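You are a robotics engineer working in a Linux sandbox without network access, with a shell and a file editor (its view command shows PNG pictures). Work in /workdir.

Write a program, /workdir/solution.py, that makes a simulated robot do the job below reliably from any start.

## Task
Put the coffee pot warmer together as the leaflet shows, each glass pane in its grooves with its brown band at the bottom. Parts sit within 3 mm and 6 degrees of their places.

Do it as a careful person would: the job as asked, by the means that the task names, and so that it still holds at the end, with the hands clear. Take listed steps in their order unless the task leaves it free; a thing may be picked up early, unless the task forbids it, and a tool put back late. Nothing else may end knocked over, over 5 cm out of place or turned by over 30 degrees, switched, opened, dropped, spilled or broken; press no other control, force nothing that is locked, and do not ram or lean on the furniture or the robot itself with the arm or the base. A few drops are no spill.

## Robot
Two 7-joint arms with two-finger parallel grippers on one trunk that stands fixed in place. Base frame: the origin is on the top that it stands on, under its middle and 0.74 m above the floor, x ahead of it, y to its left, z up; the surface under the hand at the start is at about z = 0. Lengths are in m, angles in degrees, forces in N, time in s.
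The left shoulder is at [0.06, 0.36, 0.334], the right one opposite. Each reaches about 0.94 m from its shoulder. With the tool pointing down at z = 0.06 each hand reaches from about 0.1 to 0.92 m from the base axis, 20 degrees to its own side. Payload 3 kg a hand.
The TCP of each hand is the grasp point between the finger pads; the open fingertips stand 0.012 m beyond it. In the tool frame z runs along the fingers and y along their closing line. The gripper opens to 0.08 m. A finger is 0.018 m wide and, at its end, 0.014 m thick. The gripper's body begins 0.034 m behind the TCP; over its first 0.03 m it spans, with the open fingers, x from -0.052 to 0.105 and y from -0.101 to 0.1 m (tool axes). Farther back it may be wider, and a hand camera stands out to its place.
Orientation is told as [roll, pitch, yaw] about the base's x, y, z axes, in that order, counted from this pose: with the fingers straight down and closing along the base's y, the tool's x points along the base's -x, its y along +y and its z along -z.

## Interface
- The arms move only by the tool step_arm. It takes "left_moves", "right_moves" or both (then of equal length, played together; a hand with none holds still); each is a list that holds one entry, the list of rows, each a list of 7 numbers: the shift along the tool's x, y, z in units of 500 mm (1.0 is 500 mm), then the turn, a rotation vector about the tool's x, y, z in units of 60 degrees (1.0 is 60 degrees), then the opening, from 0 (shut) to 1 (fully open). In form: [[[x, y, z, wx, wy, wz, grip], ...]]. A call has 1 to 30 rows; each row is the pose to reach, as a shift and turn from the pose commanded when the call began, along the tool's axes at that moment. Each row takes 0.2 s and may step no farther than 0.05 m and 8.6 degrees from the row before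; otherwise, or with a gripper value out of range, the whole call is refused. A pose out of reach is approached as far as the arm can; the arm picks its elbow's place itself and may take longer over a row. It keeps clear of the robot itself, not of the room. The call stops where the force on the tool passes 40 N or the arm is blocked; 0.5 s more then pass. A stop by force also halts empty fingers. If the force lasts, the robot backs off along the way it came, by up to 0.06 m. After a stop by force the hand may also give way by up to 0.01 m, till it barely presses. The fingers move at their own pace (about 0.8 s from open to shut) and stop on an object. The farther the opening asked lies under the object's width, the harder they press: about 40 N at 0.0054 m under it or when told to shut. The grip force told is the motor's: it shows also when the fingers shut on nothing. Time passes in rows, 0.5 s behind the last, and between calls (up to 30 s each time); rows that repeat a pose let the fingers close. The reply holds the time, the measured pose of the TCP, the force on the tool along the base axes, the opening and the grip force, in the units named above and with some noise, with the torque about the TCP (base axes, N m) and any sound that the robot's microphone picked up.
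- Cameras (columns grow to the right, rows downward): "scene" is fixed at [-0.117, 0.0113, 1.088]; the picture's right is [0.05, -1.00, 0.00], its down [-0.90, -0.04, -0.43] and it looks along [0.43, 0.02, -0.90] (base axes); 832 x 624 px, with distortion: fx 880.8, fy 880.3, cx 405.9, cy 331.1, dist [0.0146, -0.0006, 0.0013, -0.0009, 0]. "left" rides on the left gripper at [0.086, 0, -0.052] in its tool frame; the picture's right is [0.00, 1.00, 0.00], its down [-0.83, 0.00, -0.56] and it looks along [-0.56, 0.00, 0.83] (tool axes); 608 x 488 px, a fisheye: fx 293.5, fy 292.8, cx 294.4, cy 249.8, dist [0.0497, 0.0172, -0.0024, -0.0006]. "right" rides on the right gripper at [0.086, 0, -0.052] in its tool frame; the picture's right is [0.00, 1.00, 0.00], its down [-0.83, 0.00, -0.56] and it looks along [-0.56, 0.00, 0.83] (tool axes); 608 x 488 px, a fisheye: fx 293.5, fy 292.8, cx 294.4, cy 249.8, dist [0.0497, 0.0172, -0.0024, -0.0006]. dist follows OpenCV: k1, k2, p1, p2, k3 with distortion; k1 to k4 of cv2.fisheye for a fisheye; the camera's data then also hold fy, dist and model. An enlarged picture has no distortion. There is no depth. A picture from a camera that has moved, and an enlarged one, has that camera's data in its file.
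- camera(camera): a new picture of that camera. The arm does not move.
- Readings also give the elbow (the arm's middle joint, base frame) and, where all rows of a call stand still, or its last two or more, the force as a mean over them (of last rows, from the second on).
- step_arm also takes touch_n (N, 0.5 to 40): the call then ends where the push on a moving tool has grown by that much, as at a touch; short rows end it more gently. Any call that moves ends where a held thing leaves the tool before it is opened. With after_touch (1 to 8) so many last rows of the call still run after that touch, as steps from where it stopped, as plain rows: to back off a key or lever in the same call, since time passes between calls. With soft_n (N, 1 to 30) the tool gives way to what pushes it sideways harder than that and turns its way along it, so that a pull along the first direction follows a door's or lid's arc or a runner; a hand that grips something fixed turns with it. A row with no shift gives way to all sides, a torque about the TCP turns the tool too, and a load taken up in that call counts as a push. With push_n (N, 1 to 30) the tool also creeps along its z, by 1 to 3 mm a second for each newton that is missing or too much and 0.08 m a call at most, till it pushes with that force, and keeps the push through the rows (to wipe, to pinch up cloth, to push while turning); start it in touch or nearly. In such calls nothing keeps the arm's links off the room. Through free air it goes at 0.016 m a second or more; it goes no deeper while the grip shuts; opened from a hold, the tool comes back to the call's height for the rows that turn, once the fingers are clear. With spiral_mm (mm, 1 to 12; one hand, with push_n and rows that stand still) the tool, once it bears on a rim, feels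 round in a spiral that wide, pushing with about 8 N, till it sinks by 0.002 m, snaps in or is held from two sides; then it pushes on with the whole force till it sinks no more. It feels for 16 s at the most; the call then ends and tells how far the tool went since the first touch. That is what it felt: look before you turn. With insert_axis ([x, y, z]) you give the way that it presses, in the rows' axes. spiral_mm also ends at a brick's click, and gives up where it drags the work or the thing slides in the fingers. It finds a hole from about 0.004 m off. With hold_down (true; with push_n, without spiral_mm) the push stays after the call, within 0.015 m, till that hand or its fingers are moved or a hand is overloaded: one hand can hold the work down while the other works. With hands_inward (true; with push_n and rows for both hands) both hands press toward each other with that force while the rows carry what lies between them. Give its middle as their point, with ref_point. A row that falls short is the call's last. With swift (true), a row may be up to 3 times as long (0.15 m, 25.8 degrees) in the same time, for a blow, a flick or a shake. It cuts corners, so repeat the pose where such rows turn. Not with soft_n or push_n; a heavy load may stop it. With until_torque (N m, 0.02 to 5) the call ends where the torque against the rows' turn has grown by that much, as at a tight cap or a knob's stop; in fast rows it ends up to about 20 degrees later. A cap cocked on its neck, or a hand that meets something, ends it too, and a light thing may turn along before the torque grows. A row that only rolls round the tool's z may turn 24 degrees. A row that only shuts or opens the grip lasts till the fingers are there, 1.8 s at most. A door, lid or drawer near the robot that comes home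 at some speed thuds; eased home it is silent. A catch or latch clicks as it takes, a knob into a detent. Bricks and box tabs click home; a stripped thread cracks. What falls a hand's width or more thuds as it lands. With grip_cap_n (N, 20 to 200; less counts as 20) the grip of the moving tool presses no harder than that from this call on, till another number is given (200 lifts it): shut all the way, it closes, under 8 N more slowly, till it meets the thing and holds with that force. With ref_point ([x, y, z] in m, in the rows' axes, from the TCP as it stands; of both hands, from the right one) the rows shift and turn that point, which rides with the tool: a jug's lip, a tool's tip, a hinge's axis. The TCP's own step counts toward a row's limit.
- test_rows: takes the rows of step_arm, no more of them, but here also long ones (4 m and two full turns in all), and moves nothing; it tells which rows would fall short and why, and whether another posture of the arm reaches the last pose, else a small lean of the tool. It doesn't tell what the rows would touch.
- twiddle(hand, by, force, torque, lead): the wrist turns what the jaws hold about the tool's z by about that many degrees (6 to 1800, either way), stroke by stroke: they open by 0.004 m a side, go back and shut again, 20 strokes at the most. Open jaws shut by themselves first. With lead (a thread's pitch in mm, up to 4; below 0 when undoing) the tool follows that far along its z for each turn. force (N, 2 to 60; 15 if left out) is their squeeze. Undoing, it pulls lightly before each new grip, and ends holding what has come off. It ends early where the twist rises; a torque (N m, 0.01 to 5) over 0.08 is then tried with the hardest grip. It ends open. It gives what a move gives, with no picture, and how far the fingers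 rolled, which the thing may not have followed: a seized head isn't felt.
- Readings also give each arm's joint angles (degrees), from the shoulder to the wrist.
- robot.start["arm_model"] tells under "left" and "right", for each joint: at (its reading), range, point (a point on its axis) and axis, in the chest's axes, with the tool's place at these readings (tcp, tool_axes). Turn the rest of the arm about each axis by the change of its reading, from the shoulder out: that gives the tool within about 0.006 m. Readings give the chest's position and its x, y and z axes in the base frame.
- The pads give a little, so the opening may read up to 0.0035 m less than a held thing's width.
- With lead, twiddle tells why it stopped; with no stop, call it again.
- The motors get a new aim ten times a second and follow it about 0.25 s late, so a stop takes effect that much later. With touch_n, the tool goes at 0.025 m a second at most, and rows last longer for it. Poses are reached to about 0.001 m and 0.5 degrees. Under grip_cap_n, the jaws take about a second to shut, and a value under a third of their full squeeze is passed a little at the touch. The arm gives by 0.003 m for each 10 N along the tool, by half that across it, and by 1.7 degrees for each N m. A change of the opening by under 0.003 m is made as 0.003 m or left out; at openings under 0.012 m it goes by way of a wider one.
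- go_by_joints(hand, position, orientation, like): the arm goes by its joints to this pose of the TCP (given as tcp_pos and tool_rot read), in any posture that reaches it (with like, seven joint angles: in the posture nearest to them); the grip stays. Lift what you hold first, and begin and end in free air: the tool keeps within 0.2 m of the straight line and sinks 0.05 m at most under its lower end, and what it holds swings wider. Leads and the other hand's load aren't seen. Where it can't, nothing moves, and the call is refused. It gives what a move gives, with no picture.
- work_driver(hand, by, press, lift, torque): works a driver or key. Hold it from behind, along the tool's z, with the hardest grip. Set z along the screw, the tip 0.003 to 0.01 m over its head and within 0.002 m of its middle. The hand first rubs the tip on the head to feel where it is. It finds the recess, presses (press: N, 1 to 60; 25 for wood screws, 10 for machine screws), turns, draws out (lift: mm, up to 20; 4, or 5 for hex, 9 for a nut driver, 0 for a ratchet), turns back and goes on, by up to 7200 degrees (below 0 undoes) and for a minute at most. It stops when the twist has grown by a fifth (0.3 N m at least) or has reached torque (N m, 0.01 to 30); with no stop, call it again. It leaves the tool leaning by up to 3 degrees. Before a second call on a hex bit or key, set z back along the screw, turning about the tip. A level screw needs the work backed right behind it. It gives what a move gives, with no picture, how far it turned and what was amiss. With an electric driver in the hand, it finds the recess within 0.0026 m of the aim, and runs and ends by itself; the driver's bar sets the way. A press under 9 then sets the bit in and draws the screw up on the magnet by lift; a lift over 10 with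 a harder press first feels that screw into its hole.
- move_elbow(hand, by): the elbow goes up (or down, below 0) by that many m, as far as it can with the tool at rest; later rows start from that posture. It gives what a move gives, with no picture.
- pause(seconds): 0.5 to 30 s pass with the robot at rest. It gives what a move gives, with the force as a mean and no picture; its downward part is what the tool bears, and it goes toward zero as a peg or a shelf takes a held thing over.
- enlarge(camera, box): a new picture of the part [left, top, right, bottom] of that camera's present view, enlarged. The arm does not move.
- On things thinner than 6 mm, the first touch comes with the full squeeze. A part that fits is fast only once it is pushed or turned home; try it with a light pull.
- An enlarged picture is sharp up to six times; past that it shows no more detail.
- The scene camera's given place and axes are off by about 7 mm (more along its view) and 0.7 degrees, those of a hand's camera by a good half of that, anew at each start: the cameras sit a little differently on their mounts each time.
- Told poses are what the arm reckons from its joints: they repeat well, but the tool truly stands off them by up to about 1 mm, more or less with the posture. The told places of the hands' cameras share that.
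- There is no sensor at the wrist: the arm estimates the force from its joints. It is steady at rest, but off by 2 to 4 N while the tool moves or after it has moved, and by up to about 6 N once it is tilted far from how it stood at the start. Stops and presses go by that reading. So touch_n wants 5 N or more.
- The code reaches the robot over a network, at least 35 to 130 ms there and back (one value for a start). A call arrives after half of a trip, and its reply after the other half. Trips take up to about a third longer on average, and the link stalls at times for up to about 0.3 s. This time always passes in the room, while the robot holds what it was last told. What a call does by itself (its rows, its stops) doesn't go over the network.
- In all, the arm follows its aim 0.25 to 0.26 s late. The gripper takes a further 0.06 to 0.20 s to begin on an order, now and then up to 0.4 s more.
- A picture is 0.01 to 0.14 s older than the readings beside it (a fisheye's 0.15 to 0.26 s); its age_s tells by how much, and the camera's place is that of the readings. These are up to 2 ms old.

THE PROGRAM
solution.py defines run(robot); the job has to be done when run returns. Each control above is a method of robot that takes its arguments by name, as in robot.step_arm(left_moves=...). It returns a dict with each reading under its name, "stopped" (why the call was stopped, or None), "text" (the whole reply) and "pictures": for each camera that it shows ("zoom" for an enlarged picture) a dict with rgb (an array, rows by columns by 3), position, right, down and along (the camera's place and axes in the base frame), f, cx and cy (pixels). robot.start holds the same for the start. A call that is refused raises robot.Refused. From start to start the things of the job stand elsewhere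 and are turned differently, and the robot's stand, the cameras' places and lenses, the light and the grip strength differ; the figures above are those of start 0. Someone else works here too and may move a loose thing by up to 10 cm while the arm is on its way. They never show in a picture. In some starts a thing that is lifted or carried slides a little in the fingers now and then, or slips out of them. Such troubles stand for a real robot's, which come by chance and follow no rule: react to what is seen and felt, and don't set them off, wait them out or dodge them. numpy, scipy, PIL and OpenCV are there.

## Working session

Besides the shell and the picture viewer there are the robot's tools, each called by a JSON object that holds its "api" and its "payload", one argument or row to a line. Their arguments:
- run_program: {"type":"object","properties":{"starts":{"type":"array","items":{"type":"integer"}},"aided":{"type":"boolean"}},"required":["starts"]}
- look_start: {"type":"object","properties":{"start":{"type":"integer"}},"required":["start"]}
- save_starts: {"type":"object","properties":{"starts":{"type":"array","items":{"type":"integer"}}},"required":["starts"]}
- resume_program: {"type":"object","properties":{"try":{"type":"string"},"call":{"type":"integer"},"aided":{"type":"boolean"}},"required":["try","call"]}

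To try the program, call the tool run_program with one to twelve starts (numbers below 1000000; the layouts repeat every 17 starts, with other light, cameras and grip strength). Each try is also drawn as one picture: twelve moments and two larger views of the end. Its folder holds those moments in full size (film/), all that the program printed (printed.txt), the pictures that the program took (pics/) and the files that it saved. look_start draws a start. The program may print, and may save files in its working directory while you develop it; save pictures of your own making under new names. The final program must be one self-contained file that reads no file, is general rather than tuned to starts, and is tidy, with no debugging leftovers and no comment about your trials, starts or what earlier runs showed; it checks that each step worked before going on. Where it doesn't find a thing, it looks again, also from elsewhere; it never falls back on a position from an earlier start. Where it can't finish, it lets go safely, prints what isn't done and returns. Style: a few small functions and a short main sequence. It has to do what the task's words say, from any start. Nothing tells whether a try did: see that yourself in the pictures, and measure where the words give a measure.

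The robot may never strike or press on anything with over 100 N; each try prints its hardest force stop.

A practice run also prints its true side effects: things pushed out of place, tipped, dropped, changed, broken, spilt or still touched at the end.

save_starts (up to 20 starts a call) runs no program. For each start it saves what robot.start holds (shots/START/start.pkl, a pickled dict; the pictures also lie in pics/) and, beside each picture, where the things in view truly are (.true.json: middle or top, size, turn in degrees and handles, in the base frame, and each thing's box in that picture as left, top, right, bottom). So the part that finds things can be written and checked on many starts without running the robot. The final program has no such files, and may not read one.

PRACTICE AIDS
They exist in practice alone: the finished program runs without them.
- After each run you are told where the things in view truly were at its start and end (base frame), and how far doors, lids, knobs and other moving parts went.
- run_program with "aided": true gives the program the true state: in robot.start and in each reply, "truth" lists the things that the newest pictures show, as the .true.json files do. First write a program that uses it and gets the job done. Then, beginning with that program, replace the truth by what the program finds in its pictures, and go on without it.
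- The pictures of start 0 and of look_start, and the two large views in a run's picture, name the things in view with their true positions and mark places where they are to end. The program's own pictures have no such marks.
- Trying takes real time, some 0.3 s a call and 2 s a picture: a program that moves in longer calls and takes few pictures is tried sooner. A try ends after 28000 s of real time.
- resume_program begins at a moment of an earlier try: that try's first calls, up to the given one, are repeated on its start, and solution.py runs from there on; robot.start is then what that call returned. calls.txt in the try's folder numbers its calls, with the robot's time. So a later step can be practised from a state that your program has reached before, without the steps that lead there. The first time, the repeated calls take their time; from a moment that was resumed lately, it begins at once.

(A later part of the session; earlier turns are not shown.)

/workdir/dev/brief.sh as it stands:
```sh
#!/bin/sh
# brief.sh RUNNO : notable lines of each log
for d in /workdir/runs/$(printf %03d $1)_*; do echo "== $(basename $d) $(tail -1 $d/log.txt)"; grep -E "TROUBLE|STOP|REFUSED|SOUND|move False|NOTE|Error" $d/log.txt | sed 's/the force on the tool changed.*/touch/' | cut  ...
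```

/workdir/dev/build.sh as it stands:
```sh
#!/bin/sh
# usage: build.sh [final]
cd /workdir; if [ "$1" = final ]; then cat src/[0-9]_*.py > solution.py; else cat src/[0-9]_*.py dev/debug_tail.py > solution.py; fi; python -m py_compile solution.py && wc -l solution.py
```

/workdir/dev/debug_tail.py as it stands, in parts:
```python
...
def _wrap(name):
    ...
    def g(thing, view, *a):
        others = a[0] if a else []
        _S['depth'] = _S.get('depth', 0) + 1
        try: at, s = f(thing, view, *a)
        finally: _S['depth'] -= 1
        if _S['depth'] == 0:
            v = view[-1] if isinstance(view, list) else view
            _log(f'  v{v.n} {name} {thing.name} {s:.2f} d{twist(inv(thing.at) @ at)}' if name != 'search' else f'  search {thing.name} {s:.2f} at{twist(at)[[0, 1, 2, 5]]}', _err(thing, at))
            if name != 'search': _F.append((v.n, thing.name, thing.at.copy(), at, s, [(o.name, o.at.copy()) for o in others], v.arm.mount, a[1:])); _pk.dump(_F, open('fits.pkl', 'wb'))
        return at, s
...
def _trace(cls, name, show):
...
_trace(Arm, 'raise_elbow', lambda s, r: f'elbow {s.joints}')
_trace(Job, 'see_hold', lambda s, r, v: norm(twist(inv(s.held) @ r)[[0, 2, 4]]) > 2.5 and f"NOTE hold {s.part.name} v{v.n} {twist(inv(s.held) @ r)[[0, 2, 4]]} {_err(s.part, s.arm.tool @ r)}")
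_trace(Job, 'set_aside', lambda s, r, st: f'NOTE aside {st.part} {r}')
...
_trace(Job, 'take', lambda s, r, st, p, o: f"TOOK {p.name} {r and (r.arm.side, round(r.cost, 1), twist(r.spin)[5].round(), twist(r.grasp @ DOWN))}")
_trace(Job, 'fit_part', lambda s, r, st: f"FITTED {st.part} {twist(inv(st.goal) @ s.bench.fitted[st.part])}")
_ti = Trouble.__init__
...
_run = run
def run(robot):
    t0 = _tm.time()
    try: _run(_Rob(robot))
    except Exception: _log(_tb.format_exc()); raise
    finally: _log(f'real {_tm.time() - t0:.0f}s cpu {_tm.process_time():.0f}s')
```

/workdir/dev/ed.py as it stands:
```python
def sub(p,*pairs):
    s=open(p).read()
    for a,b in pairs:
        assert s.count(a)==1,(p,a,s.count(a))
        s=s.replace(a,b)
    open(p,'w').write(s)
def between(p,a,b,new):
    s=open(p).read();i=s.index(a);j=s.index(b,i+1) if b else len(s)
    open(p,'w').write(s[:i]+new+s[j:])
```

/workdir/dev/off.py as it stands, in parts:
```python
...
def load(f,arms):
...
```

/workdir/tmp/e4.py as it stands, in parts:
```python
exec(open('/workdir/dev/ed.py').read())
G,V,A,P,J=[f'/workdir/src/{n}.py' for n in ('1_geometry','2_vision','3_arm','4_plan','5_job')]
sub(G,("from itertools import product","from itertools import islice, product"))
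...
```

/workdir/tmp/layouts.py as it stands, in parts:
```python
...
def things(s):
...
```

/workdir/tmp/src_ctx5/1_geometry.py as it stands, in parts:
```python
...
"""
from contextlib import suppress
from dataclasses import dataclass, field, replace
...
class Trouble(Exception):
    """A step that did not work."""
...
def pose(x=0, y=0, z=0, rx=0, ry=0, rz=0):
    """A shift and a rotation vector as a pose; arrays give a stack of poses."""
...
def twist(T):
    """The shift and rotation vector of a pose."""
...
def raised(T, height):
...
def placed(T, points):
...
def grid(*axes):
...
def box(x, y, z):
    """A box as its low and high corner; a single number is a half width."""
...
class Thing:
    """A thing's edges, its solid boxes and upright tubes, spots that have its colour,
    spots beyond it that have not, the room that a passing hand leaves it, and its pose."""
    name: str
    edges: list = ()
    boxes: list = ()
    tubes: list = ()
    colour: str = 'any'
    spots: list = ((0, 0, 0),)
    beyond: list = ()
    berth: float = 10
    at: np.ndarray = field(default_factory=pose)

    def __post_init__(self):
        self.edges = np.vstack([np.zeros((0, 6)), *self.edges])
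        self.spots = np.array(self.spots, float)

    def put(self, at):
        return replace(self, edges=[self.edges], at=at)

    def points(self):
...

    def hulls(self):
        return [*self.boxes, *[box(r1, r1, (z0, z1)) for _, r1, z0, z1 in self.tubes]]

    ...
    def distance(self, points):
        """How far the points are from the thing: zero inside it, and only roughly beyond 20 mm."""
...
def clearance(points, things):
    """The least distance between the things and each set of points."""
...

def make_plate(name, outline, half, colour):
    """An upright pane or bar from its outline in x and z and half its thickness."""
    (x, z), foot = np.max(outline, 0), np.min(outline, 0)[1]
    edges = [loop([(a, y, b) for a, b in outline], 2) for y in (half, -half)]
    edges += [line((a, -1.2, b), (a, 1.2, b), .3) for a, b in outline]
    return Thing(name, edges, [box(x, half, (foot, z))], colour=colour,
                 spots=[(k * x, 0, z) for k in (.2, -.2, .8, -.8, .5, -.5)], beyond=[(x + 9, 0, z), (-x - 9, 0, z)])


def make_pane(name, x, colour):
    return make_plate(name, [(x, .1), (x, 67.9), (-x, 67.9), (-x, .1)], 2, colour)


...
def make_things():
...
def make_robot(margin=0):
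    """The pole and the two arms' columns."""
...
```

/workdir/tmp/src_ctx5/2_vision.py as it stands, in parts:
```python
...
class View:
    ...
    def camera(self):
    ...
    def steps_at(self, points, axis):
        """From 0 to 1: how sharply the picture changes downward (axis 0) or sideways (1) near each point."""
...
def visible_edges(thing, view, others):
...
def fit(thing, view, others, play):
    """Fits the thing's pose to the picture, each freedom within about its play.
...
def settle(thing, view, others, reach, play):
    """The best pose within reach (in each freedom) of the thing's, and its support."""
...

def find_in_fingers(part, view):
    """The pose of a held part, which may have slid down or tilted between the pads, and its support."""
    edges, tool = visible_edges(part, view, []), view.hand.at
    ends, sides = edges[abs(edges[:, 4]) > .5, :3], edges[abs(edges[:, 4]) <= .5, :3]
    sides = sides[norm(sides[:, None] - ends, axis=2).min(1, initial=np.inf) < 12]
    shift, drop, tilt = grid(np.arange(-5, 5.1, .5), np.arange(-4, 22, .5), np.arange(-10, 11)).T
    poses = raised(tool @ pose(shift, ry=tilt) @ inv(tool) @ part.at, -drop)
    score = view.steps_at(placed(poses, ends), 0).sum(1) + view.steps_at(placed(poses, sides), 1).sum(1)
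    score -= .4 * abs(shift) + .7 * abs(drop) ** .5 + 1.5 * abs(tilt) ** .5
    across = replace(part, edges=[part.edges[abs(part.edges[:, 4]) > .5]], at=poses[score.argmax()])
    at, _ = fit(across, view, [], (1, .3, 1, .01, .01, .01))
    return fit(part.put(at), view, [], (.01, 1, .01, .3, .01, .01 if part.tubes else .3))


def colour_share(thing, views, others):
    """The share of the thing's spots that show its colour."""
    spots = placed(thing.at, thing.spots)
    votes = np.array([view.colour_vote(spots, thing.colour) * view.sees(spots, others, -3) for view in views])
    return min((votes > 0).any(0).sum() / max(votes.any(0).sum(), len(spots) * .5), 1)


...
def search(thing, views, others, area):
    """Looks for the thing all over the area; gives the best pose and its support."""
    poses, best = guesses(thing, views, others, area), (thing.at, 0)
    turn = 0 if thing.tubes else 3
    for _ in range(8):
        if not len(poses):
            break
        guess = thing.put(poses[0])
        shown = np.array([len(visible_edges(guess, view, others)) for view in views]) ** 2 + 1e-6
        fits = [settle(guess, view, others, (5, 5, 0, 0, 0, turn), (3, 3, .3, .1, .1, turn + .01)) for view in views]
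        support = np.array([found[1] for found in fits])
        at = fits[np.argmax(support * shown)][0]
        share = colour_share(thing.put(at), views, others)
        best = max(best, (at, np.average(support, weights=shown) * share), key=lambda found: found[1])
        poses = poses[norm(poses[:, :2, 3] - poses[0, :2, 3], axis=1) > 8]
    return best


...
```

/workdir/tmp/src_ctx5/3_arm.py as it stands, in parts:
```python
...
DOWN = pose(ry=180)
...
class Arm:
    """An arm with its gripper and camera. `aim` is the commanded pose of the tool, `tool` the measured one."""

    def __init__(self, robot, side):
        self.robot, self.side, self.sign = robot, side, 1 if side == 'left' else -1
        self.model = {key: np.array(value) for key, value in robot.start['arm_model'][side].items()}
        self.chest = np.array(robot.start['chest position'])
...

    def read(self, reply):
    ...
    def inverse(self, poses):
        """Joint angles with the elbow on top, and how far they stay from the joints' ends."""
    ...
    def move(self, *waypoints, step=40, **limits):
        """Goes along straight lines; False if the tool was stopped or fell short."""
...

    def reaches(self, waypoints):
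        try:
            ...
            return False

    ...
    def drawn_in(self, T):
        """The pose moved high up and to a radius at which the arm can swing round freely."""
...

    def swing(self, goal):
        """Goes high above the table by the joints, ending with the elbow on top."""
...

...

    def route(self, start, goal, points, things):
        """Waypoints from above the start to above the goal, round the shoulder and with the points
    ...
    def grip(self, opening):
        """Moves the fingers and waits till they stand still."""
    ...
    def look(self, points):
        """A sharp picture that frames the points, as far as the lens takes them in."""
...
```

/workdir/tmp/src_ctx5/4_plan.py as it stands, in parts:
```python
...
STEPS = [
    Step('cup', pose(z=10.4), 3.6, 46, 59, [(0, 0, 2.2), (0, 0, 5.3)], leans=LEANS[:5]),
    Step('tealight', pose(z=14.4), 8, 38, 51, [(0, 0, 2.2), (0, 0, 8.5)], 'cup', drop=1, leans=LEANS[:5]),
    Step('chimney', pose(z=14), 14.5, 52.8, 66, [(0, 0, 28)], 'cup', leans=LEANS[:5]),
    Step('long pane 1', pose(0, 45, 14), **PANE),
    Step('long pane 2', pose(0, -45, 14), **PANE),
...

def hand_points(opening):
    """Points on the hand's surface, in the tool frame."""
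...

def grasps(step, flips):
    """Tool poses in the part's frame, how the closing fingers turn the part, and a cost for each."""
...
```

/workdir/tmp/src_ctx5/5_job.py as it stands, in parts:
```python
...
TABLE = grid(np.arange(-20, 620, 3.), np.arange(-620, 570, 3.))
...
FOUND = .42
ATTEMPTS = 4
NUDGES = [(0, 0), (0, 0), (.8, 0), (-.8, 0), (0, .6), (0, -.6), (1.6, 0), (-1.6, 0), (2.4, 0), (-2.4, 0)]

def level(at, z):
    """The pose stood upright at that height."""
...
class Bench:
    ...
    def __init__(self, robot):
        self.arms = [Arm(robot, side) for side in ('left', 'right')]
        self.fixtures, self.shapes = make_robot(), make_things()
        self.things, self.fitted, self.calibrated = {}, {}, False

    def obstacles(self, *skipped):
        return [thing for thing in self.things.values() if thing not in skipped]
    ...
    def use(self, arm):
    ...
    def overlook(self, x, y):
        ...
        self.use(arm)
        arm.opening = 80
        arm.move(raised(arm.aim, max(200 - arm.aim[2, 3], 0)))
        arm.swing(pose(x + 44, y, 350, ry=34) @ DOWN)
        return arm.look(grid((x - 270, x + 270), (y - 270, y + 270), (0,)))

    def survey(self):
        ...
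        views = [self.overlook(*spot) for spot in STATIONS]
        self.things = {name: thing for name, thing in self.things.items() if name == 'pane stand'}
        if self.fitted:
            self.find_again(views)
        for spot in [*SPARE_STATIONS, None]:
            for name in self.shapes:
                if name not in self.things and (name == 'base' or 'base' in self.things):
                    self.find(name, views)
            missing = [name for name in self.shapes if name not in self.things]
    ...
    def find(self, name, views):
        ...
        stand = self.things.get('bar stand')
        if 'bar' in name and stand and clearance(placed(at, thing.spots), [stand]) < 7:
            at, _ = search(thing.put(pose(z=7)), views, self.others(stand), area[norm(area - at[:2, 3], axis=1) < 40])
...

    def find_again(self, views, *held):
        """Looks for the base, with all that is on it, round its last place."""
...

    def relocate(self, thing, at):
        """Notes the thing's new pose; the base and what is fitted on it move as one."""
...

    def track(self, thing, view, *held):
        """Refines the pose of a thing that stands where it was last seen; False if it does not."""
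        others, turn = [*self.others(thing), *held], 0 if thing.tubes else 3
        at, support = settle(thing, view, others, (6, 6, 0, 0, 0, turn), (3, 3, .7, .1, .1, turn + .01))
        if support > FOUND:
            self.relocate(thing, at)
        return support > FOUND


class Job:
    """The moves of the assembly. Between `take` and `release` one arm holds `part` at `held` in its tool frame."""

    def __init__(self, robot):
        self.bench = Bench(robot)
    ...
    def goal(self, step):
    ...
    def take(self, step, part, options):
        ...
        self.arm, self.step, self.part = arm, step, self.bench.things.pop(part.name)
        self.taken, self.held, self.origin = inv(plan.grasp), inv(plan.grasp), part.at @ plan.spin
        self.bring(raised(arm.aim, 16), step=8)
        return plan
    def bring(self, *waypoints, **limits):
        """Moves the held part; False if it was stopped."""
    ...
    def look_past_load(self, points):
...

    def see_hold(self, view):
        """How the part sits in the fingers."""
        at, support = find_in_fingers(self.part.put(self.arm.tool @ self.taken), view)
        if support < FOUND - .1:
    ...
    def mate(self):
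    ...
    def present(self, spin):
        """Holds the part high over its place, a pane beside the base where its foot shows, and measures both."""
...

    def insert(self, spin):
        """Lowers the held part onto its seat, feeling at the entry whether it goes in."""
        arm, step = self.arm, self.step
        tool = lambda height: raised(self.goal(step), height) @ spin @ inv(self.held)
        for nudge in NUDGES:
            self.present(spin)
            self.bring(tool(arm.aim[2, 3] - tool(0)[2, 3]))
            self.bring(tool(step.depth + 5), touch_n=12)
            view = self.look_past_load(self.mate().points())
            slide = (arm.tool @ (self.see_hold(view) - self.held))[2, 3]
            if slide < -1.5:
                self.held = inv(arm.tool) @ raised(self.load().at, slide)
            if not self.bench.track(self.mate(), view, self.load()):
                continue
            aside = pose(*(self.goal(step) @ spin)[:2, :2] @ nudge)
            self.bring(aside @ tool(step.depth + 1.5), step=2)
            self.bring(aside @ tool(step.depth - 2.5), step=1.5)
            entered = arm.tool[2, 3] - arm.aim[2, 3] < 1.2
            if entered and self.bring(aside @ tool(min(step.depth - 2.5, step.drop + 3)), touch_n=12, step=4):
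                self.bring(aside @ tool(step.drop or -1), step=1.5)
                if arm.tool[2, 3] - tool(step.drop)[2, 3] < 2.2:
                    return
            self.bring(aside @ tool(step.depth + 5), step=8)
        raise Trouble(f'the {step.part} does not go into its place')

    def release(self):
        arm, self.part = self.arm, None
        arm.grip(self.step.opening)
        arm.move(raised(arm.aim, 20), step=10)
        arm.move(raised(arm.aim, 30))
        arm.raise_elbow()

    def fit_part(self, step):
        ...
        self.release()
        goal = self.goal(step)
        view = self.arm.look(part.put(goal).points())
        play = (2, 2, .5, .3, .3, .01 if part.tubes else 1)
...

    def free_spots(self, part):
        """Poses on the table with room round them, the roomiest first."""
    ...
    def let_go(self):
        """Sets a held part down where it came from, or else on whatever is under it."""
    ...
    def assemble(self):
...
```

```bash
cd /workdir; export OMP_NUM_THREADS=1; python - <<'E'
exec(open('dev/ed.py').read())
G,V,A,P,J=[f'src/{n}.py' for n in('1_geometry','2_vision','3_arm','4_plan','5_job')]
sub(G,('''    spots beyond it that have not, the room that a passing hand leaves it, and its pose."""''',
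'''    spots beyond it that have not, the room that a passing hand leaves it, how far it may
    lean where it stands, and its pose."""'''),
('''    berth: float = 10
''','''    berth: float = 10
    sway: float = 0
'''),
('''    def hulls(self):''','''    def offset(self, at):
        """How far the thing's edges would move, at the most, if it went to that pose."""
        return norm(self.put(at).points() - self.points(), axis=1).max()

    def hulls(self):'''),
('''def make_plate(name, outline, half, colour):''','''def make_plate(name, outline, half, colour, sway=0):'''),
('''[box(x, half, (foot, z))], colour=colour,''','''[box(x, half, (foot, z))], colour=colour, sway=sway,'''),
('''(-x, .1)], 2, colour)''','''(-x, .1)], 2, colour, sway=7)'''))
between(V,'def find_in_fingers','def colour_share','''def find_in_fingers(part, view, moves, doubts):
    """The pose of a held part and its support.

    The part has made one of the moves: a shift along the pads, a drop and a tilt between them.
    The doubts tell for each of the three how much evidence it takes.
    """
    edges, tool = visible_edges(part, view, []), view.hand.at
    ends, sides = edges[abs(edges[:, 4]) > .5, :3], edges[abs(edges[:, 4]) <= .5, :3]
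    sides = sides[norm(sides[:, None] - ends, axis=2).min(1, initial=np.inf) < 12]
    shift, drop, tilt = moves.T
    poses = raised(tool @ pose(shift, ry=tilt) @ inv(tool) @ part.at, -drop)
    score = view.steps_at(placed(poses, ends), 0).sum(1) + view.steps_at(placed(poses, sides), 1).sum(1)
    best = np.argmax(score - abs(moves) ** (1, .5, .5) @ doubts)
    across = replace(part, edges=[part.edges[abs(part.edges[:, 4]) > .5]], at=poses[best])
    at, _ = fit(across, view, [], (.4 / doubts[0], .3, 1, .01, .01, .01))
    return fit(part.put(at), view, [], (.01, 1, .01, .3, .01, .01 if part.tubes else .3))


''')
sub(V,('''        fits = [settle(guess, view, others, (5, 5, 0, 0, 0, turn), (3, 3, .3, .1, .1, turn + .01)) for view in views]
''','''        fits = [settle(guess, view, others, (5, 5, 0, 0, 0, turn), play) for view in views]
'''),('''    turn = 0 if thing.tubes else 3
    for _ in range(8):''','''    turn = 0 if thing.tubes else 3
    play = (3, 3, .3, .1 + thing.sway / 3, .1, turn + .01)
    for _ in range(8):'''))
sub(A,('''    """An arm with its gripper and camera. `aim` is the commanded pose of the tool, `tool` the measured one."""

    def __init__(self, robot, side):
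        self.robot, self.side, self.sign = robot, side, 1 if side == 'left' else -1
''','''    """An arm with its gripper and camera. `aim` is the commanded pose of the tool, `tool` the measured one."""

    def __init__(self, robot, side, things):
        self.robot, self.side, self.things, self.sign = robot, side, things, 1 if side == 'left' else -1
'''),
('''    def reaches(self, waypoints):''','''    def held_up(self):
        return self.tool[2, 3] - self.aim[2, 3]

    def reaches(self, waypoints):'''))
between(A,'    def swing(','    def route(','''    def travel(self, goal):
        """Takes the empty hand over the things to the goal."""
        return self.move(*self.route(self.aim, goal, hand_points(self.width), self.things.values()), goal)

    def swing(self, goal):
        """Goes high above the table by the joints, ending with the elbow on top."""
        via = goal
        if norm((goal - self.aim)[:3, 3]) > 30:
            via = self.drawn_in(goal)
            self.travel(self.drawn_in(self.aim))
        if self.tool[2, 3] < 230:
            return False
        turn = Rotation.from_matrix((via @ DOWN)[:3, :3]).as_euler('xyz', degrees=True)
        try:
            self.read(self.robot.go_by_joints(hand=self.side, position=(via[:3, 3] / 1000).tolist(),
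                                              orientation=turn.tolist(), like=self.inverse(via)[0][0].tolist()))
        except self.robot.Refused:
            return False
        self.aim = via if norm(twist(inv(via) @ self.tool)) < 5 else self.tool
        return self.aim is goal or self.aim is via and self.move(goal)

    def park(self):
        spot = pose(-40, 735 * self.sign, 340, rz=105 * self.sign) @ DOWN
        if norm(twist(inv(spot) @ self.tool)) > 5 and not self.swing(spot):
            self.travel(spot)

    def turn_aside(self):
        """Turns the hand about the plumb line, toward the middle of the wrist's range."""
        turn = 75 * np.sign(self.model['range'][6].mean() - self.joints[6])
        self.move(pose(*self.aim[:3, 3], rz=turn) @ pose(*-self.aim[:3, 3]) @ self.aim)

''')
hp=open(P).read();i=hp.index('def hand_points');j=hp.index('def grasps');block=hp[i:j];open(P,'w').write(hp[:i]+hp[j:])
s=open(G).read().rstrip('\n')+'\n\n\n'+block;open(G,'w').write(s)

sub(J,('''        self.arms = [Arm(robot, side) for side in ('left', 'right')]
        self.fixtures, self.shapes = make_robot(), make_things()
        self.things, self.fitted, self.calibrated = {}, {}, False
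''','''        self.fixtures, self.shapes = make_robot(), make_things()
        self.things, self.fitted, self.calibrated = {}, {}, False
        self.arms = [Arm(robot, side, self.things) for side in ('left', 'right')]
'''),
('''        arm.opening = 80
        arm.move(raised(arm.aim, max(200 - arm.aim[2, 3], 0)))
        arm.swing(pose(x + 44, y, 350, ry=34) @ DOWN)
''','''        if arm.swing(pose(x + 44, y, 350, ry=34) @ DOWN) and arm.opening < 80:
            arm.grip(80)
'''),
('''        self.things = {name: thing for name, thing in self.things.items() if name == 'pane stand'}
''','''        for name in self.shapes:
            self.things.pop(name, None)
'''),
('''clearance(placed(at, thing.spots), [stand]) < 7:''','''stand.distance(at[:3, 3]) < 5:'''))
between(J,'    def find_again(','    def relocate(','''    def assembly(self):
        """The base with the flat parts on it as one thing, and the things round it."""
        base = self.shapes['base']
        parts = [self.shapes[name].put(at) for name, at in self.fitted.items() if not self.shapes[name].tubes]
        edges = [np.c_[part.points(), part.edges[:, 3:] @ part.at[:3, :3].T] for part in parts]
        boxes = [np.sort(placed(part.at, corners), 0) for part in parts for corners in part.boxes]
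        return (Thing('base', [base.edges, *edges], [*base.boxes, *boxes], at=base.at),
                [thing for thing in self.others(base) if thing.name not in self.fitted])

    def find_again(self, views, *held):
        """Looks for the base, with all that is on it, round its last place."""
        whole, others = self.assembly()
        area = TABLE[norm(TABLE - whole.at[:2, 3], axis=1) < 125]
        at, support = search(whole.put(pose()), views, [*others, *held], area)
        if support < FOUND:
            raise Trouble('the base is not found again')
        self.relocate(self.shapes['base'], at @ pose(rz=180 * (at[:3, 0] @ whole.at[:3, 0] < 0)))

''')
between(J,'    def track(','class Job','''    def track(self, thing, view, *held):
        """Refines the pose of a thing that stands where it was last seen; False if it does not."""
        glazed = thing.name == 'base' and sum('pane' in name for name in self.fitted) == 4
        model, others = self.assembly() if glazed else (thing, self.others(thing))
        turn = 0 if thing.tubes else 3
        at, support = settle(model, view, [*others, *held], (6, 6, 0, thing.sway, 0, turn),
                             (3, 3, .7, .1 + thing.sway / 3, .1, turn + .01))
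        if support > FOUND:
            self.relocate(thing, at)
        return support > FOUND


''')
sub(J,('''NUDGES =''','''AT_GRASP = grid(np.arange(-4, 4.1, .25), np.arange(-2.5, 2.6, .25), np.arange(-1, 1.1, .5)), (.4, .7, 1.5)
IN_CARRY = grid(np.arange(-1, 1.1, .5), np.arange(-4, 22, .25), np.arange(-12, 12.1, .5)), (3, 1, 2.5)
NUDGES ='''),
('''        self.taken, self.held, self.origin = inv(plan.grasp), inv(plan.grasp), part.at @ plan.spin
''','''        self.origin = level(part.at @ plan.spin, part.at[2, 3])
        self.taken = self.held = inv(plan.grasp)
        self.taken = self.held = self.see_hold(arm.look(self.load().points()), AT_GRASP)
'''),
('''    def see_hold(self, view):''','''    def see_hold(self, view, changes=IN_CARRY):'''),
('''self.arm.tool @ self.taken), view)''','''self.arm.tool @ self.taken), view, *changes)'''))
between(J,'    def insert(','    def release(','''    def insert(self, spin):
        """Measures the held part at its entry and lowers it; each time it is held up, it tries a little aside."""
        arm, step = self.arm, self.step
        seat = lambda: self.goal(step) @ spin @ inv(self.held)
        for nudge in NUDGES:
            self.present(spin)
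            self.bring(raised(seat(), arm.aim[2, 3] - seat()[2, 3]))
            self.bring(raised(seat(), step.depth + 5), touch_n=12)
            view = self.look_past_load(self.mate().points())
            held = self.see_hold(view)
            if self.load().offset(arm.tool @ held) > 1.5:
                self.held = held
            if self.bench.track(self.mate(), view, self.load()):
                aim = pose(*(self.goal(step) @ spin)[:2, :2] @ nudge) @ seat()
                if self.lower(aim):
                    return
                self.bring(raised(aim, step.depth + 5), step=8)
        raise Trouble(f'the {step.part} does not go into its place')

    def lower(self, seat):
        """Lowers the tool stage by stage; False if it is held up on the way or meets no seat."""
        arm, depth, drop = self.arm, self.step.depth, self.step.drop
        for height, limits in ((depth + 1.5, dict(step=2)), (depth - 2.5, dict(step=1.5)),
                               (min(depth - 2.5, drop + 3), dict(step=4, touch_n=12))):
            if not self.bring(raised(seat, height), **limits) or arm.held_up() > .95:
                return False
        for height in [drop] if drop else (-1, -2.5, -4):
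            if not self.bring(raised(seat, height), step=1.5) or arm.held_up() > .6:
                break
        return abs(arm.tool[2, 3] - seat[2, 3] - drop) < 2

''')
between(J,'''        goal = self.goal(step)
        view = self.arm.look(part.put(goal)''','    def free_spots','''        self.verify(step, part)

    def verify(self, step, part):
        """Checks that the part sits in its place, looking at a flat one from the side."""
        bench, arm = self.bench, self.arm
        if not part.tubes:
            arm.turn_aside()
        view = arm.look(np.r_[part.put(self.goal(step)).points(), self.mate().points()])
        bench.track(self.mate(), view, part.put(self.goal(step)))
        part.at = self.goal(step)
        at, support = settle(part, view, bench.others(), (3, 3, 0, 0, 0, 0), (2, 2, 1, 1, 1, .01 if part.tubes else 1))
        if support < FOUND or part.offset(at) > 3:
            raise Trouble(f'the {part.name} is not seen in its place')
        bench.fitted[part.name] = level(inv(bench.things['base'].at) @ at, step.goal[2, 3])
        bench.relocate(bench.things['base'], bench.things['base'].at)

''')
between(J,'def run(robot)',None,'''def run(robot):
    job, troubles = Job(robot), Counter()
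    for arm in job.bench.arms:
        arm.move(raised(arm.aim, 370 - arm.aim[2, 3]))
    while len(job.bench.fitted) < len(STEPS) and troubles[len(job.bench.fitted)] < ATTEMPTS:
        try:
            job.assemble()
        except (Trouble, robot.Refused) as trouble:
            print(trouble)
            troubles[len(job.bench.fitted)] += 1
            job.let_go()
    job.bench.use(None)
    left = [step.part for step in STEPS if step.part not in job.bench.fitted]
    print(f'Not done: {", ".join(left)}' if left else 'The warmer is put together.')
''')
sub(G,('from contextlib','from collections import Counter\nfrom contextlib'))
sub('dev/debug_tail.py',("others = a[0] if a else []","others = a[0] if a and name != 'find_in_fingers' else []"),
("v.arm.mount, a[1:]))","v.arm.mount, ()))"),
("lambda s, r, v: norm(twist(inv(s.held) @ r)[[0, 2, 4]]) > 2.5","lambda s, r, v, *a: norm(twist(inv(s.held) @ r)[[0, 2, 4]]) > 2.5"),
("_trace(Job, 'fit_part', lambda s, r, st:","_trace(Job, 'verify', lambda s, r, st, p:"))
E
python - <<'E'
import sys;sys.argv=['x'];exec(open('/workdir/dev/off.py').read())
s=pickle.load(open(glob.glob('/workdir/shots/*/start.pkl')[0],'rb'))
class R: start=s
a=Arm(R,'left',{});print(a.inverse(np.array([a.tool,a.tool@pose(rz=-30)]))[0],twist(a.tool@pose(rz=-30)@inv(a.tool)))
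print(make_things()['bar stand'].distance(np.array([1.,2,3])))
E
dev/build.sh
```

```text
[[  9.32  -3.72   0.   133.46   0.16  50.35   9.42]
 [  9.32  -3.71   0.   133.45   0.15  50.35  39.42]] [ 213.09 -237.99    0.05    0.05    0.05   30.  ]
0.0
1245 solution.py
```

{"api": "run_program", "payload": {
  "starts": [63,64,65,66,67,71,74,77],
  "aided": true
}}

```text
start 63: the program ran to its end; ended at 675 s after 408 calls; force stops 0; side effects: none; picture: runs/017_start63/film.png
truly, at the start (base frame, m): brass candle cup middle [0.188, 0.216, 0.006], turned -117.0 degrees; white tealight middle [0.169, -0.102, 0.008], turned 173.0 degrees; short glass chimney middle [0.245, 0.315, 0.023], turned 152.0 degrees; short green glass pane middle [0.376, 0.128, 0.04], turned -87.0 degrees; short green glass pane middle [0.416, 0.13, 0.04], turned -87.0 degrees; long orange glass pane middle [0.456, 0.133, 0.04], turned -87.0 degrees; long orange glass pane middle [0.496, 0.135, 0.04], turned -87.0 degrees; bronze crown frame middle [0.427, -0.234, 0.008], turned 152.0 degrees; long brass grate bar middle [0.177, -0.217, 0.016], turned -122.0 degrees; short brass grate bar middle [0.191, 0.048, 0.009], turned 75.0 degrees; leaflet middle [0.635, -0.064, 0.133], turned -91.0 degrees; beech pane stand middle [0.436, 0.132, 0.01], turned -87.0 degrees; bronze warmer base middle [0.315, -0.03, 0.047], turned -90.0 degrees
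truly, at the end (base frame, m): brass candle cup middle [0.315, -0.03, 0.016], turned -117.0 degrees; white tealight middle [0.315, -0.029, 0.022], turned -127.0 degrees; short glass chimney middle [0.316, -0.03, 0.037], turned 122.0 degrees; short green glass pane middle [0.315, -0.095, 0.048], turned 180.0 degrees; short green glass pane middle [0.316, 0.035, 0.048], turned 0.0 degrees; long orange glass pane middle [0.36, -0.03, 0.048], turned -90.0 degrees; long orange glass pane middle [0.27, -0.031, 0.048], turned -90.0 degrees; bronze crown frame middle [0.315, -0.029, 0.092], turned 90.0 degrees; long brass grate bar middle [0.314, -0.029, 0.1], turned -90.0 degrees; short brass grate bar middle [0.314, -0.029, 0.1], turned 0.0 degrees
The warmer is put together.

start 64: the program ran to its end; ended at 810 s after 491 calls; force stops 0; side effects: none; picture: runs/017_start64/film.png
truly, at the start (base frame, m): brass candle cup middle [0.193, 0.071, 0.006], turned -127.0 degrees; white tealight middle [0.185, -0.164, 0.008], turned 26.0 degrees; short glass chimney middle [0.291, 0.154, 0.023], turned 8.0 degrees; short green glass pane middle [0.311, -0.014, 0.04], turned -83.0 degrees; short green glass pane middle [0.351, -0.009, 0.04], turned -83.0 degrees; long orange glass pane middle [0.391, -0.004, 0.04], turned -83.0 degrees; long orange glass pane middle [0.43, 0.001, 0.04], turned -83.0 degrees; bronze crown frame middle [0.42, -0.502, 0.008], turned 174.0 degrees; long brass grate bar middle [0.448, -0.234, 0.009], turned -103.0 degrees; short brass grate bar middle [0.161, -0.504, 0.009], turned -109.0 degrees; leaflet middle [0.623, -0.272, 0.133], turned -89.0 degrees; beech pane stand middle [0.371, -0.007, 0.01], turned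 -83.0 degrees; bronze warmer base middle [0.315, -0.23, 0.047], turned -90.0 degrees; beech bar stand middle [0.275, -0.42, 0.007], turned -90.0 degrees
truly, at the end (base frame, m): brass candle cup middle [0.315, -0.23, 0.016], turned 37.0 degrees; white tealight middle [0.315, -0.231, 0.022], turned 84.0 degrees; short glass chimney middle [0.315, -0.231, 0.037], turned 145.0 degrees; short green glass pane middle [0.316, -0.295, 0.048], turned -180.0 degrees; short green glass pane middle [0.315, -0.165, 0.048], turned 0.0 degrees; long orange glass pane middle [0.36, -0.23, 0.048], turned -90.0 degrees; long orange glass pane middle [0.271, -0.23, 0.048], turned -90.0 degrees; bronze crown frame middle [0.315, -0.23, 0.092], turned -90.0 degrees; long brass grate bar middle [0.315, -0.231, 0.1], turned -90.0 degrees; short brass grate bar middle [0.316, -0.23, 0.1], turned 0.0 degrees
The warmer is put together.

start 65: the program ran to its end; ended at 770 s after 450 calls; force stops 0; side effects: none; picture: runs/017_start65/film.png
truly, at the start (base frame, m): brass candle cup middle [0.189, 0.15, 0.006], turned -107.0 degrees; white tealight middle [0.08, 0.047, 0.008], turned 88.0 degrees; short glass chimney middle [0.321, 0.318, 0.023], turned -174.0 degrees; short green glass pane middle [0.278, 0.095, 0.04], turned -88.0 degrees; short green glass pane middle [0.318, 0.097, 0.04], turned -88.0 degrees; long orange glass pane middle [0.358, 0.098, 0.04], turned -88.0 degrees; long orange glass pane middle [0.398, 0.099, 0.04], turned -88.0 degrees; bronze crown frame middle [0.299, -0.297, 0.008], turned -94.0 degrees; long brass grate bar middle [0.36, -0.044, 0.009], turned 52.0 degrees; short brass grate bar middle [0.042, -0.187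, 0.009], turned -149.0 degrees; leaflet middle [0.538, -0.206, 0.133], turned -89.0 degrees; beech pane stand middle [0.338, 0.097, 0.01], turned -88.0 degrees
truly, at the end (base frame, m): brass candle cup middle [0.215, -0.075, 0.016], turned 13.0 degrees; white tealight middle [0.216, -0.076, 0.022], turned 177.0 degrees; short glass chimney middle [0.216, -0.075, 0.037], turned -83.0 degrees; short green glass pane middle [0.215, -0.141, 0.048], turned 180.0 degrees; short green glass pane middle [0.215, -0.011, 0.048], turned 180.0 degrees; long orange glass pane middle [0.17, -0.076, 0.048], turned -90.0 degrees; long orange glass pane middle [0.26, -0.076, 0.048], turned -90.0 degrees; bronze crown frame middle [0.216, -0.076, 0.092], turned -90.0 degrees; long brass grate bar middle [0.216, -0.076, 0.1], turned -90.0 degrees; short brass grate bar middle [0.216, -0.076, 0.1], turned -180.0 degrees
The warmer is put together.

start 66: the program ran to its end; ended at 974 s after 491 calls; force stops 0; side effects: none; picture: runs/017_start66/film.png
truly, at the start (base frame, m): brass candle cup middle [0.474, 0.362, 0.006], turned -78.0 degrees; white tealight middle [0.147, 0.091, 0.008], turned -162.0 degrees; short glass chimney middle [0.261, 0.458, 0.023], turned 55.0 degrees; short green glass pane middle [0.298, 0.256, 0.04], turned -103.0 degrees; short green glass pane middle [0.336, 0.247, 0.04], turned -103.0 degrees; long orange glass pane middle [0.375, 0.238, 0.04], turned -103.0 degrees; long orange glass pane middle [0.414, 0.228, 0.04], turned -103.0 degrees; bronze crown frame middle [0.411, -0.142, 0.008], turned -90.0 degrees; long brass grate bar middle [0.119, -0.043, 0.009], turned 60.0 degrees; short brass grate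 bar middle [0.292, -0.22, 0.009], turned 75.0 degrees; leaflet middle [0.611, 0.006, 0.133], turned -95.0 degrees; bronze warmer base middle [0.315, 0.07, 0.047], turned -90.0 degrees; beech pane stand middle [0.356, 0.242, 0.01], turned -103.0 degrees
truly, at the end (base frame, m): brass candle cup middle [0.315, 0.069, 0.016], turned -150.0 degrees; white tealight middle [0.315, 0.069, 0.022], turned 48.0 degrees; short glass chimney middle [0.314, 0.069, 0.037], turned -65.0 degrees; short green glass pane middle [0.316, 0.135, 0.048], turned -180.0 degrees; short green glass pane middle [0.316, 0.005, 0.048], turned 0.0 degrees; long orange glass pane middle [0.36, 0.07, 0.048], turned -90.0 degrees; long orange glass pane middle [0.27, 0.07, 0.048], turned -90.0 degrees; bronze crown frame middle [0.315, 0.07, 0.092], turned -90.0 degrees; long brass grate bar middle [0.119, -0.043, 0.009], turned 60.0 degrees; short brass grate bar middle [0.292, -0.22, 0.009], turned 75.0 degrees
the cup is no longer where it was
the cup slipped out of the fingers
the frame is not seen in its place
the base is not found again
the base is not found again
the base is not found again
Not done: frame, long bar, short bar

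start 67: the program ran to its end; ended at 2667 s after 1726 calls; force stops 0; side effects: none; picture: runs/017_start67/film.png
truly, at the start (base frame, m): brass candle cup middle [0.43, 0.337, 0.006], turned 99.0 degrees; white tealight middle [0.469, 0.01, 0.008], turned 100.0 degrees; short glass chimney middle [0.175, 0.117, 0.023], turned -173.0 degrees; short green glass pane middle [0.313, 0.244, 0.04], turned -110.0 degrees; short green glass pane middle [0.35, 0.23, 0.04], turned -110.0 degrees; long orange glass pane middle [0.388, 0.216, 0.04], turned -110.0 degrees; long orange glass pane middle [0.425, 0.202, 0.04], turned -110.0 degrees; bronze crown frame middle [0.415, -0.168, 0.008], turned 14.0 degrees; long brass grate bar middle [0.14, 0.002, 0.009], turned -48.0 degrees; short brass grate bar middle [0.108, -0.148, 0.009], turned -12.0 degrees; leaflet middle [0.643, 0.029, 0.133], turned -90.0 degrees; bronze warmer base middle [0.315, 0.02, 0.047], turned -90.0 degrees; beech pane stand middle [0.369, 0.223, 0.01], turned -110.0 degrees; beech bar stand middle [0.275, -0.17, 0.007], turned -90.0 degrees
truly, at the end (base frame, m): brass candle cup middle [0.315, 0.02, 0.016], turned 114.0 degrees; white tealight middle [0.315, 0.019, 0.022], turned -170.0 degrees; short glass chimney middle [0.315, 0.019, 0.037], turned 81.0 degrees; short green glass pane middle [0.315, -0.045, 0.048], turned 180.0 degrees; short green glass pane middle [0.315, 0.085, 0.048], turned 0.0 degrees; long orange glass pane middle [0.27, 0.021, 0.048], turned -90.0 degrees; long orange glass pane middle [0.36, 0.02, 0.048], turned -90.0 degrees; bronze crown frame middle [0.315, 0.02, 0.092], turned 90.0 degrees; long brass grate bar middle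 [0.315, 0.02, 0.1], turned -90.0 degrees; short brass grate bar middle [0.311, 0.02, 0.109], turned 0.0 degrees
the short bar is not seen in its place
the fingers did not close on the short bar
the short bar is no longer where it was
the short bar cannot be reached
Not done: short bar

start 71: the program ran to its end; ended at 801 s after 364 calls; force stops 0; side effects: none; picture: runs/017_start71/film.png
truly, at the start (base frame, m): brass candle cup middle [0.475, -0.028, 0.006], turned -157.0 degrees; white tealight middle [0.085, 0.103, 0.008], turned -38.0 degrees; short glass chimney middle [0.275, 0.256, 0.023], turned 28.0 degrees; short green glass pane middle [0.344, 0.093, 0.04], turned -77.0 degrees; short green glass pane middle [0.383, 0.101, 0.04], turned -77.0 degrees; long orange glass pane middle [0.422, 0.11, 0.04], turned -77.0 degrees; long orange glass pane middle [0.461, 0.119, 0.04], turned -77.0 degrees; bronze crown frame middle [0.306, -0.42, 0.008], turned -99.0 degrees; long brass grate bar middle [0.132, -0.049, 0.009], turned 43.0 degrees; short brass grate bar middle [0.048, -0.157, 0.009], turned -96.0 degrees; leaflet middle [0.64, -0.116, 0.133], turned -90.0 degrees; beech pane stand middle [0.403, 0.106, 0.01], turned -77.0 degrees; bronze warmer base middle [0.315, -0.08, 0.047], turned -90.0 degrees
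truly, at the end (base frame, m): brass candle cup middle [0.315, -0.08, 0.016], turned -170.0 degrees; white tealight middle [0.315, -0.081, 0.022], turned -166.0 degrees; short glass chimney middle [0.316, -0.081, 0.037], turned 28.0 degrees; short green glass pane middle [0.344, 0.093, 0.04], turned -77.0 degrees; short green glass pane middle [0.383, 0.101, 0.04], turned -77.0 degrees; long orange glass pane middle [0.422, 0.11, 0.04], turned -77.0 degrees; long orange glass pane middle [0.461, 0.119, 0.04], turned -77.0 degrees; bronze crown frame middle [0.306, -0.42, 0.008], turned -99.0 degrees; short brass grate bar middle [0.048, -0.157, 0.009], turned -96.0 degrees
the cup is not seen in the fingers
the chimney is not seen in its place
the chimney is no longer where it was
the chimney is no longer where it was
the chimney is no longer where it was
Not done: chimney, long pane 1, long pane 2, short pane 1, short pane 2, frame, long bar, short bar

start 74: the program ran to its end; ended at 874 s after 455 calls; force stops 0; side effects: none; picture: runs/017_start74/film.png
truly, at the start (base frame, m): brass candle cup middle [0.292, 0.417, 0.006], turned -54.0 degrees; white tealight middle [0.451, -0.039, 0.008], turned -156.0 degrees; short glass chimney middle [0.478, 0.323, 0.023], turned 179.0 degrees; short green glass pane middle [0.23, 0.28, 0.04], turned -107.0 degrees; short green glass pane middle [0.268, 0.268, 0.04], turned -107.0 degrees; long orange glass pane middle [0.306, 0.256, 0.04], turned -107.0 degrees; long orange glass pane middle [0.344, 0.244, 0.04], turned -107.0 degrees; bronze crown frame middle [0.441, -0.209, 0.008], turned -6.0 degrees; long brass grate bar middle [0.136, 0.16, 0.009], turned 71.0 degrees; short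 brass grate bar middle [0.453, 0.047, 0.009], turned -49.0 degrees; leaflet middle [0.644, 0.034, 0.133], turned -90.0 degrees; bronze warmer base middle [0.315, 0.07, 0.047], turned -90.0 degrees; beech bar stand middle [0.275, -0.12, 0.007], turned -90.0 degrees; beech pane stand middle [0.287, 0.262, 0.01], turned -107.0 degrees
truly, at the end (base frame, m): brass candle cup middle [0.316, 0.07, 0.016], turned 155.0 degrees; white tealight middle [0.316, 0.071, 0.022], turned -67.0 degrees; short glass chimney middle [0.315, 0.071, 0.037], turned 104.0 degrees; short green glass pane middle [0.466, 0.308, 0.002], turned 180.0 degrees; short green glass pane middle [0.315, 0.005, 0.048], turned 0.0 degrees; long orange glass pane middle [0.27, 0.071, 0.048], turned -90.0 degrees; long orange glass pane middle [0.36, 0.07, 0.048], turned -90.0 degrees; bronze crown frame middle [0.441, -0.209, 0.008], turned -6.0 degrees; long brass grate bar middle [0.136, 0.16, 0.009], turned 71.0 degrees; short brass grate bar middle [0.453, 0.047, 0.009], turned -49.0 degrees
the short pane 2 is not seen where it was set down
the short pane 2 cannot be reached
the short pane 2 cannot be reached
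not found: short pane 2
Not done: short pane 2, frame, long bar, short bar

start 77: the program ran to its end; ended at 725 s after 426 calls; force stops 0; side effects: none; picture: runs/017_start77/film.png
truly, at the start (base frame, m): brass candle cup middle [0.16, 0.077, 0.006], turned 79.0 degrees; white tealight middle [0.143, -0.014, 0.008], turned -74.0 degrees; short glass chimney middle [0.321, 0.221, 0.023], turned -23.0 degrees; short green glass pane middle [0.253, 0.087, 0.04], turned -126.0 degrees; short green glass pane middle [0.285, 0.063, 0.04], turned -126.0 degrees; long orange glass pane middle [0.317, 0.04, 0.04], turned -126.0 degrees; long orange glass pane middle [0.35, 0.016, 0.04], turned -126.0 degrees; bronze crown frame middle [0.371, -0.356, 0.008], turned 170.0 degrees; long brass grate bar middle [0.109, -0.123, 0.009], turned -93.0 degrees; short brass grate bar middle [0.225, -0.279, 0.009], turned 14.0 degrees; leaflet middle [0.541, -0.035, 0.133], turned -92.0 degrees; beech pane stand middle [0.301, 0.052, 0.01], turned -126.0 degrees; bronze warmer base middle [0.265, -0.13, 0.047], turned -90.0 degrees
truly, at the end (base frame, m): brass candle cup middle [0.264, -0.13, 0.016], turned -27.0 degrees; white tealight middle [0.264, -0.13, 0.022], turned 15.0 degrees; short glass chimney middle [0.265, -0.13, 0.037], turned 68.0 degrees; short green glass pane middle [0.265, -0.196, 0.048], turned 0.0 degrees; short green glass pane middle [0.265, -0.065, 0.048], turned 0.0 degrees; long orange glass pane middle [0.31, -0.13, 0.048], turned -90.0 degrees; long orange glass pane middle [0.22, -0.13, 0.048], turned -90.0 degrees; bronze crown frame middle [0.265, -0.131, 0.092], turned 90.0 degrees; long brass grate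 bar middle [0.265, -0.131, 0.1], turned -90.0 degrees; short brass grate bar middle [0.265, -0.131, 0.1], turned 0.0 degrees
The warmer is put together.
```

```bash
cd /workdir; dev/brief.sh 17 140 9 | grep -v "^\[.*NOTE aside"; grep -B3 "not seen in its place" runs/017_start{66,71}/log.txt | cut -c1-190; grep -B4 "not seen in the fingers" runs/017_start71/log.txt | cut -c1-190
```

```text
== 017_start63 [675s c408] real 1052s cpu 121s
[640s c382] NOTE moved short brass grate bar [191.  48.   9.] [ 5. -1.  0.] tilt 0 yaw 89.0
== 017_start64 [810s c491] real 1443s cpu 169s
[259s c145] NOTE retry chimney
[278s c157] NOTE retry chimney
[297s c169] NOTE retry chimney
[316s c181] NOTE retry chimney
[336s c193] NOTE retry chimney
[355s c205] NOTE retry chimney
[372s c215]     move False z57.0 off[ 0.33 -1.45  5.67] goal[ 0.33 -1.45  5.67] F[-0.6, 1.7, 7.9] w51.8 q[ 67.9  36.8  -1.  111.9  11.9  21.
[373s c216] NOTE retry chimney
[392s c228] NOTE retry chimney
== 017_start65 [770s c450] real 1265s cpu 144s
[574s c322] STOP step_arm stopped in row 3 (left hand): touch
[574s c322]     move False z145.1 off[-0.32 -0.39  0.43] goal[-0.32 -0.39 64.73] F[-2.2, 1.3, 0.2] w3.4 q[ 21.2  21.9  50.9 130.7 -28.8  38.
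[574s c323] NOTE retry short pane 2
[579s c326] NOTE hold short pane 2 v59 [-2.8   1.25  2.  ] err[ 0.  -1.3  0.4] tilt2
[580s c327] NOTE moved brass candle cup [216. -80.  16.] [-1.  4.  0.] tilt 0 yaw 13.0
[580s c327] NOTE moved short glass chimney [216. -79.  37.] [0. 4. 0.] tilt 0 yaw -83.0
[580s c327] NOTE moved bronze warmer base [215. -80.  47.] [0. 4. 0.] tilt 0 yaw -90.0
[675s c390] NOTE hold long bar v71 [-1.23 -4.2   4.5 ] err[-0.6 -0.6 -4.8] tilt1
== 017_start66 [974s c491] real 1437s cpu 260s
[155s c65] NOTE moved brass candle cup [474. 362.   6.] [ 47. -24.   0.] tilt 0 yaw -67.0
[156s c67] TROUBLE the cup is no longer where it was
[260s c110] STOP step_arm stopped in row 1 (left hand): the held thing left the tool; the commanded pose is now the measured one | []
[260s c110]     move False z43.9 off[ 0.19 -0.24 -0.01] goal[204.69 269.71 -99.22] F[-0.4, 1.2, 0.5] w0.0 q[-32.   25.2  28.7 141.2 -36.9  2
[260s c110] TROUBLE the cup slipped out of the fingers
[364s c152] NOTE retry cup
[371s c155] NOTE hold cup v29 [ 1.01 -1.51 -3.  ] err[-0.7  0.6 -0.6] tilt0
[379s c159] NOTE hold cup v30 [-0.72  1.04  3.  ] err[-1.5  1.7  1. ] tilt3
[780s c409] TROUBLE the frame is not seen in its place
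== 017_start67 [916s c1726] real 10213s cpu 2052s
[566s c363] NOTE hold short bar v69 [-4.49 -1.78 -0.  ] err[ 4.5 -0.5 -1.8] tilt0
[572s c367] NOTE hold short bar v70 [ 0.26 -9.23  0.  ] err[  3.7   0.  -10.6] tilt0
[590s c384] TROUBLE the short bar is not seen in its place
[691s c427] TROUBLE the fingers did not close on the short bar
[788s c463] TROUBLE the short bar is no longer where it was
[916s c1726] TROUBLE the short bar cannot be reached
== 017_start71 [801s c364] real 1328s cpu 298s
[175s c82] NOTE retry cup
[179s c85] NOTE hold cup v18 [ 1.87 -1.21 -7.51] err[-0.6  1.   0.4] tilt6
[192s c92] NOTE retry cup
[197s c95] NOTE hold cup v20 [ 1.4   0.39 -3.49] err[-0.5  0.1  1.3] tilt4
[210s c102] NOTE retry cup
[228s c112] NOTE retry cup
[232s c115] NOTE hold cup v24 [-1.06 -4.22 -0.  ] err[0.2 0.3 3.2] tilt6
[245s c122] NOTE retry cup
[249s c125] NOTE hold cup v26 [-1.16  2.39  1.  ] err[0.6 1.  3.6] tilt5
== 017_start74 [874s c455] real 1362s cpu 240s
[331s c177] NOTE hold long pane 1 v33 [ 0.75 -2.56  0.  ] err[-0.2  1.6 -2.6] tilt5
[475s c300] NOTE moved beech pane stand [287. 262.  10.] [-3.  1.  0.] tilt 0 yaw -108.0
[496s c316] TROUBLE the short pane 2 is not seen where it was set down
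[600s c356] TROUBLE the short pane 2 cannot be reached
[704s c392] TROUBLE the short pane 2 cannot be reached
[862s c452] TROUBLE not found: short pane 2
== 017_start77 [724s c426] real 1195s cpu 182s
[154s c69] NOTE moved short brass grate bar [ 225. -279.    9.] [-1.  9.  0.] tilt 0 yaw 1.0
[494s c279] NOTE hold short pane 1 v52 [  0.06 -21.92  -0.  ] err[  0.2  -0.4 -21. ] tilt0
[639s c367] NOTE moved long brass grate bar [ 109. -123.    9.] [ 7. -3.  0.] tilt 0 yaw -133.0
runs/017_start66/log.txt-[776s c406] elbow [-103.2   11.7  154.8  163.8  -10.9   27.3  -28. ]
runs/017_start66/log.txt-[780s c409]   v73 settle base 0.44 d[-0.34 -3.11  0.63 -0.08  0.01 -0.89] err[-4.   1.5 -4.3] tilt0
runs/017_start66/log.txt-[780s c409]   v73 settle frame 0.92 d[ 0.46  3.51 -0.55  0.13 -0.06  1.08] err[-0.3  0.9  0.2] tilt0
runs/017_start66/log.txt:[780s c409] TROUBLE the frame is not seen in its place
--
runs/017_start71/log.txt-[497s c255] elbow [ 26.4   1.9  20.7 159.6  -1.3  19.   48.3]
runs/017_start71/log.txt-[498s c257]   v49 settle base 0.74 d[-0.07 -0.02 -0.2  -0.08 -0.   -0.02] err[ 0.5  0.6 -4.7] tilt0
runs/017_start71/log.txt-[498s c257]   v49 settle chimney 0.73 d[-0.42  2.73 -0.26  1.97  0.6   0.  ] err[ 1.9  1.3 -0.3] tilt0
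runs/017_start71/log.txt:[498s c257] TROUBLE the chimney is not seen in its place
[249s c125]   v26 find_in_fingers cup 0.37 d[  2.8   -0.53  -3.5   -0.03 -11.    -0.02] err[0.6 1.  3.6] tilt5
[249s c125] NOTE hold cup v26 [-1.16  2.39  1.  ] err[0.6 1.  3.6] tilt5
[249s c125]   v26 settle base 0.74 d[-0.09  0.14 -0.3   0.06 -0.04 -0.  ] err[-0.4 -1.1 -5.3] tilt0
[258s c129]   v27 find_in_fingers cup 0.31 d[  4.69   0.18  -6.14   0.21 -12.     0.01] err[ 0.8 -0.4  0.6] tilt6
[258s c129] TROUBLE the cup is not seen in the fingers
```

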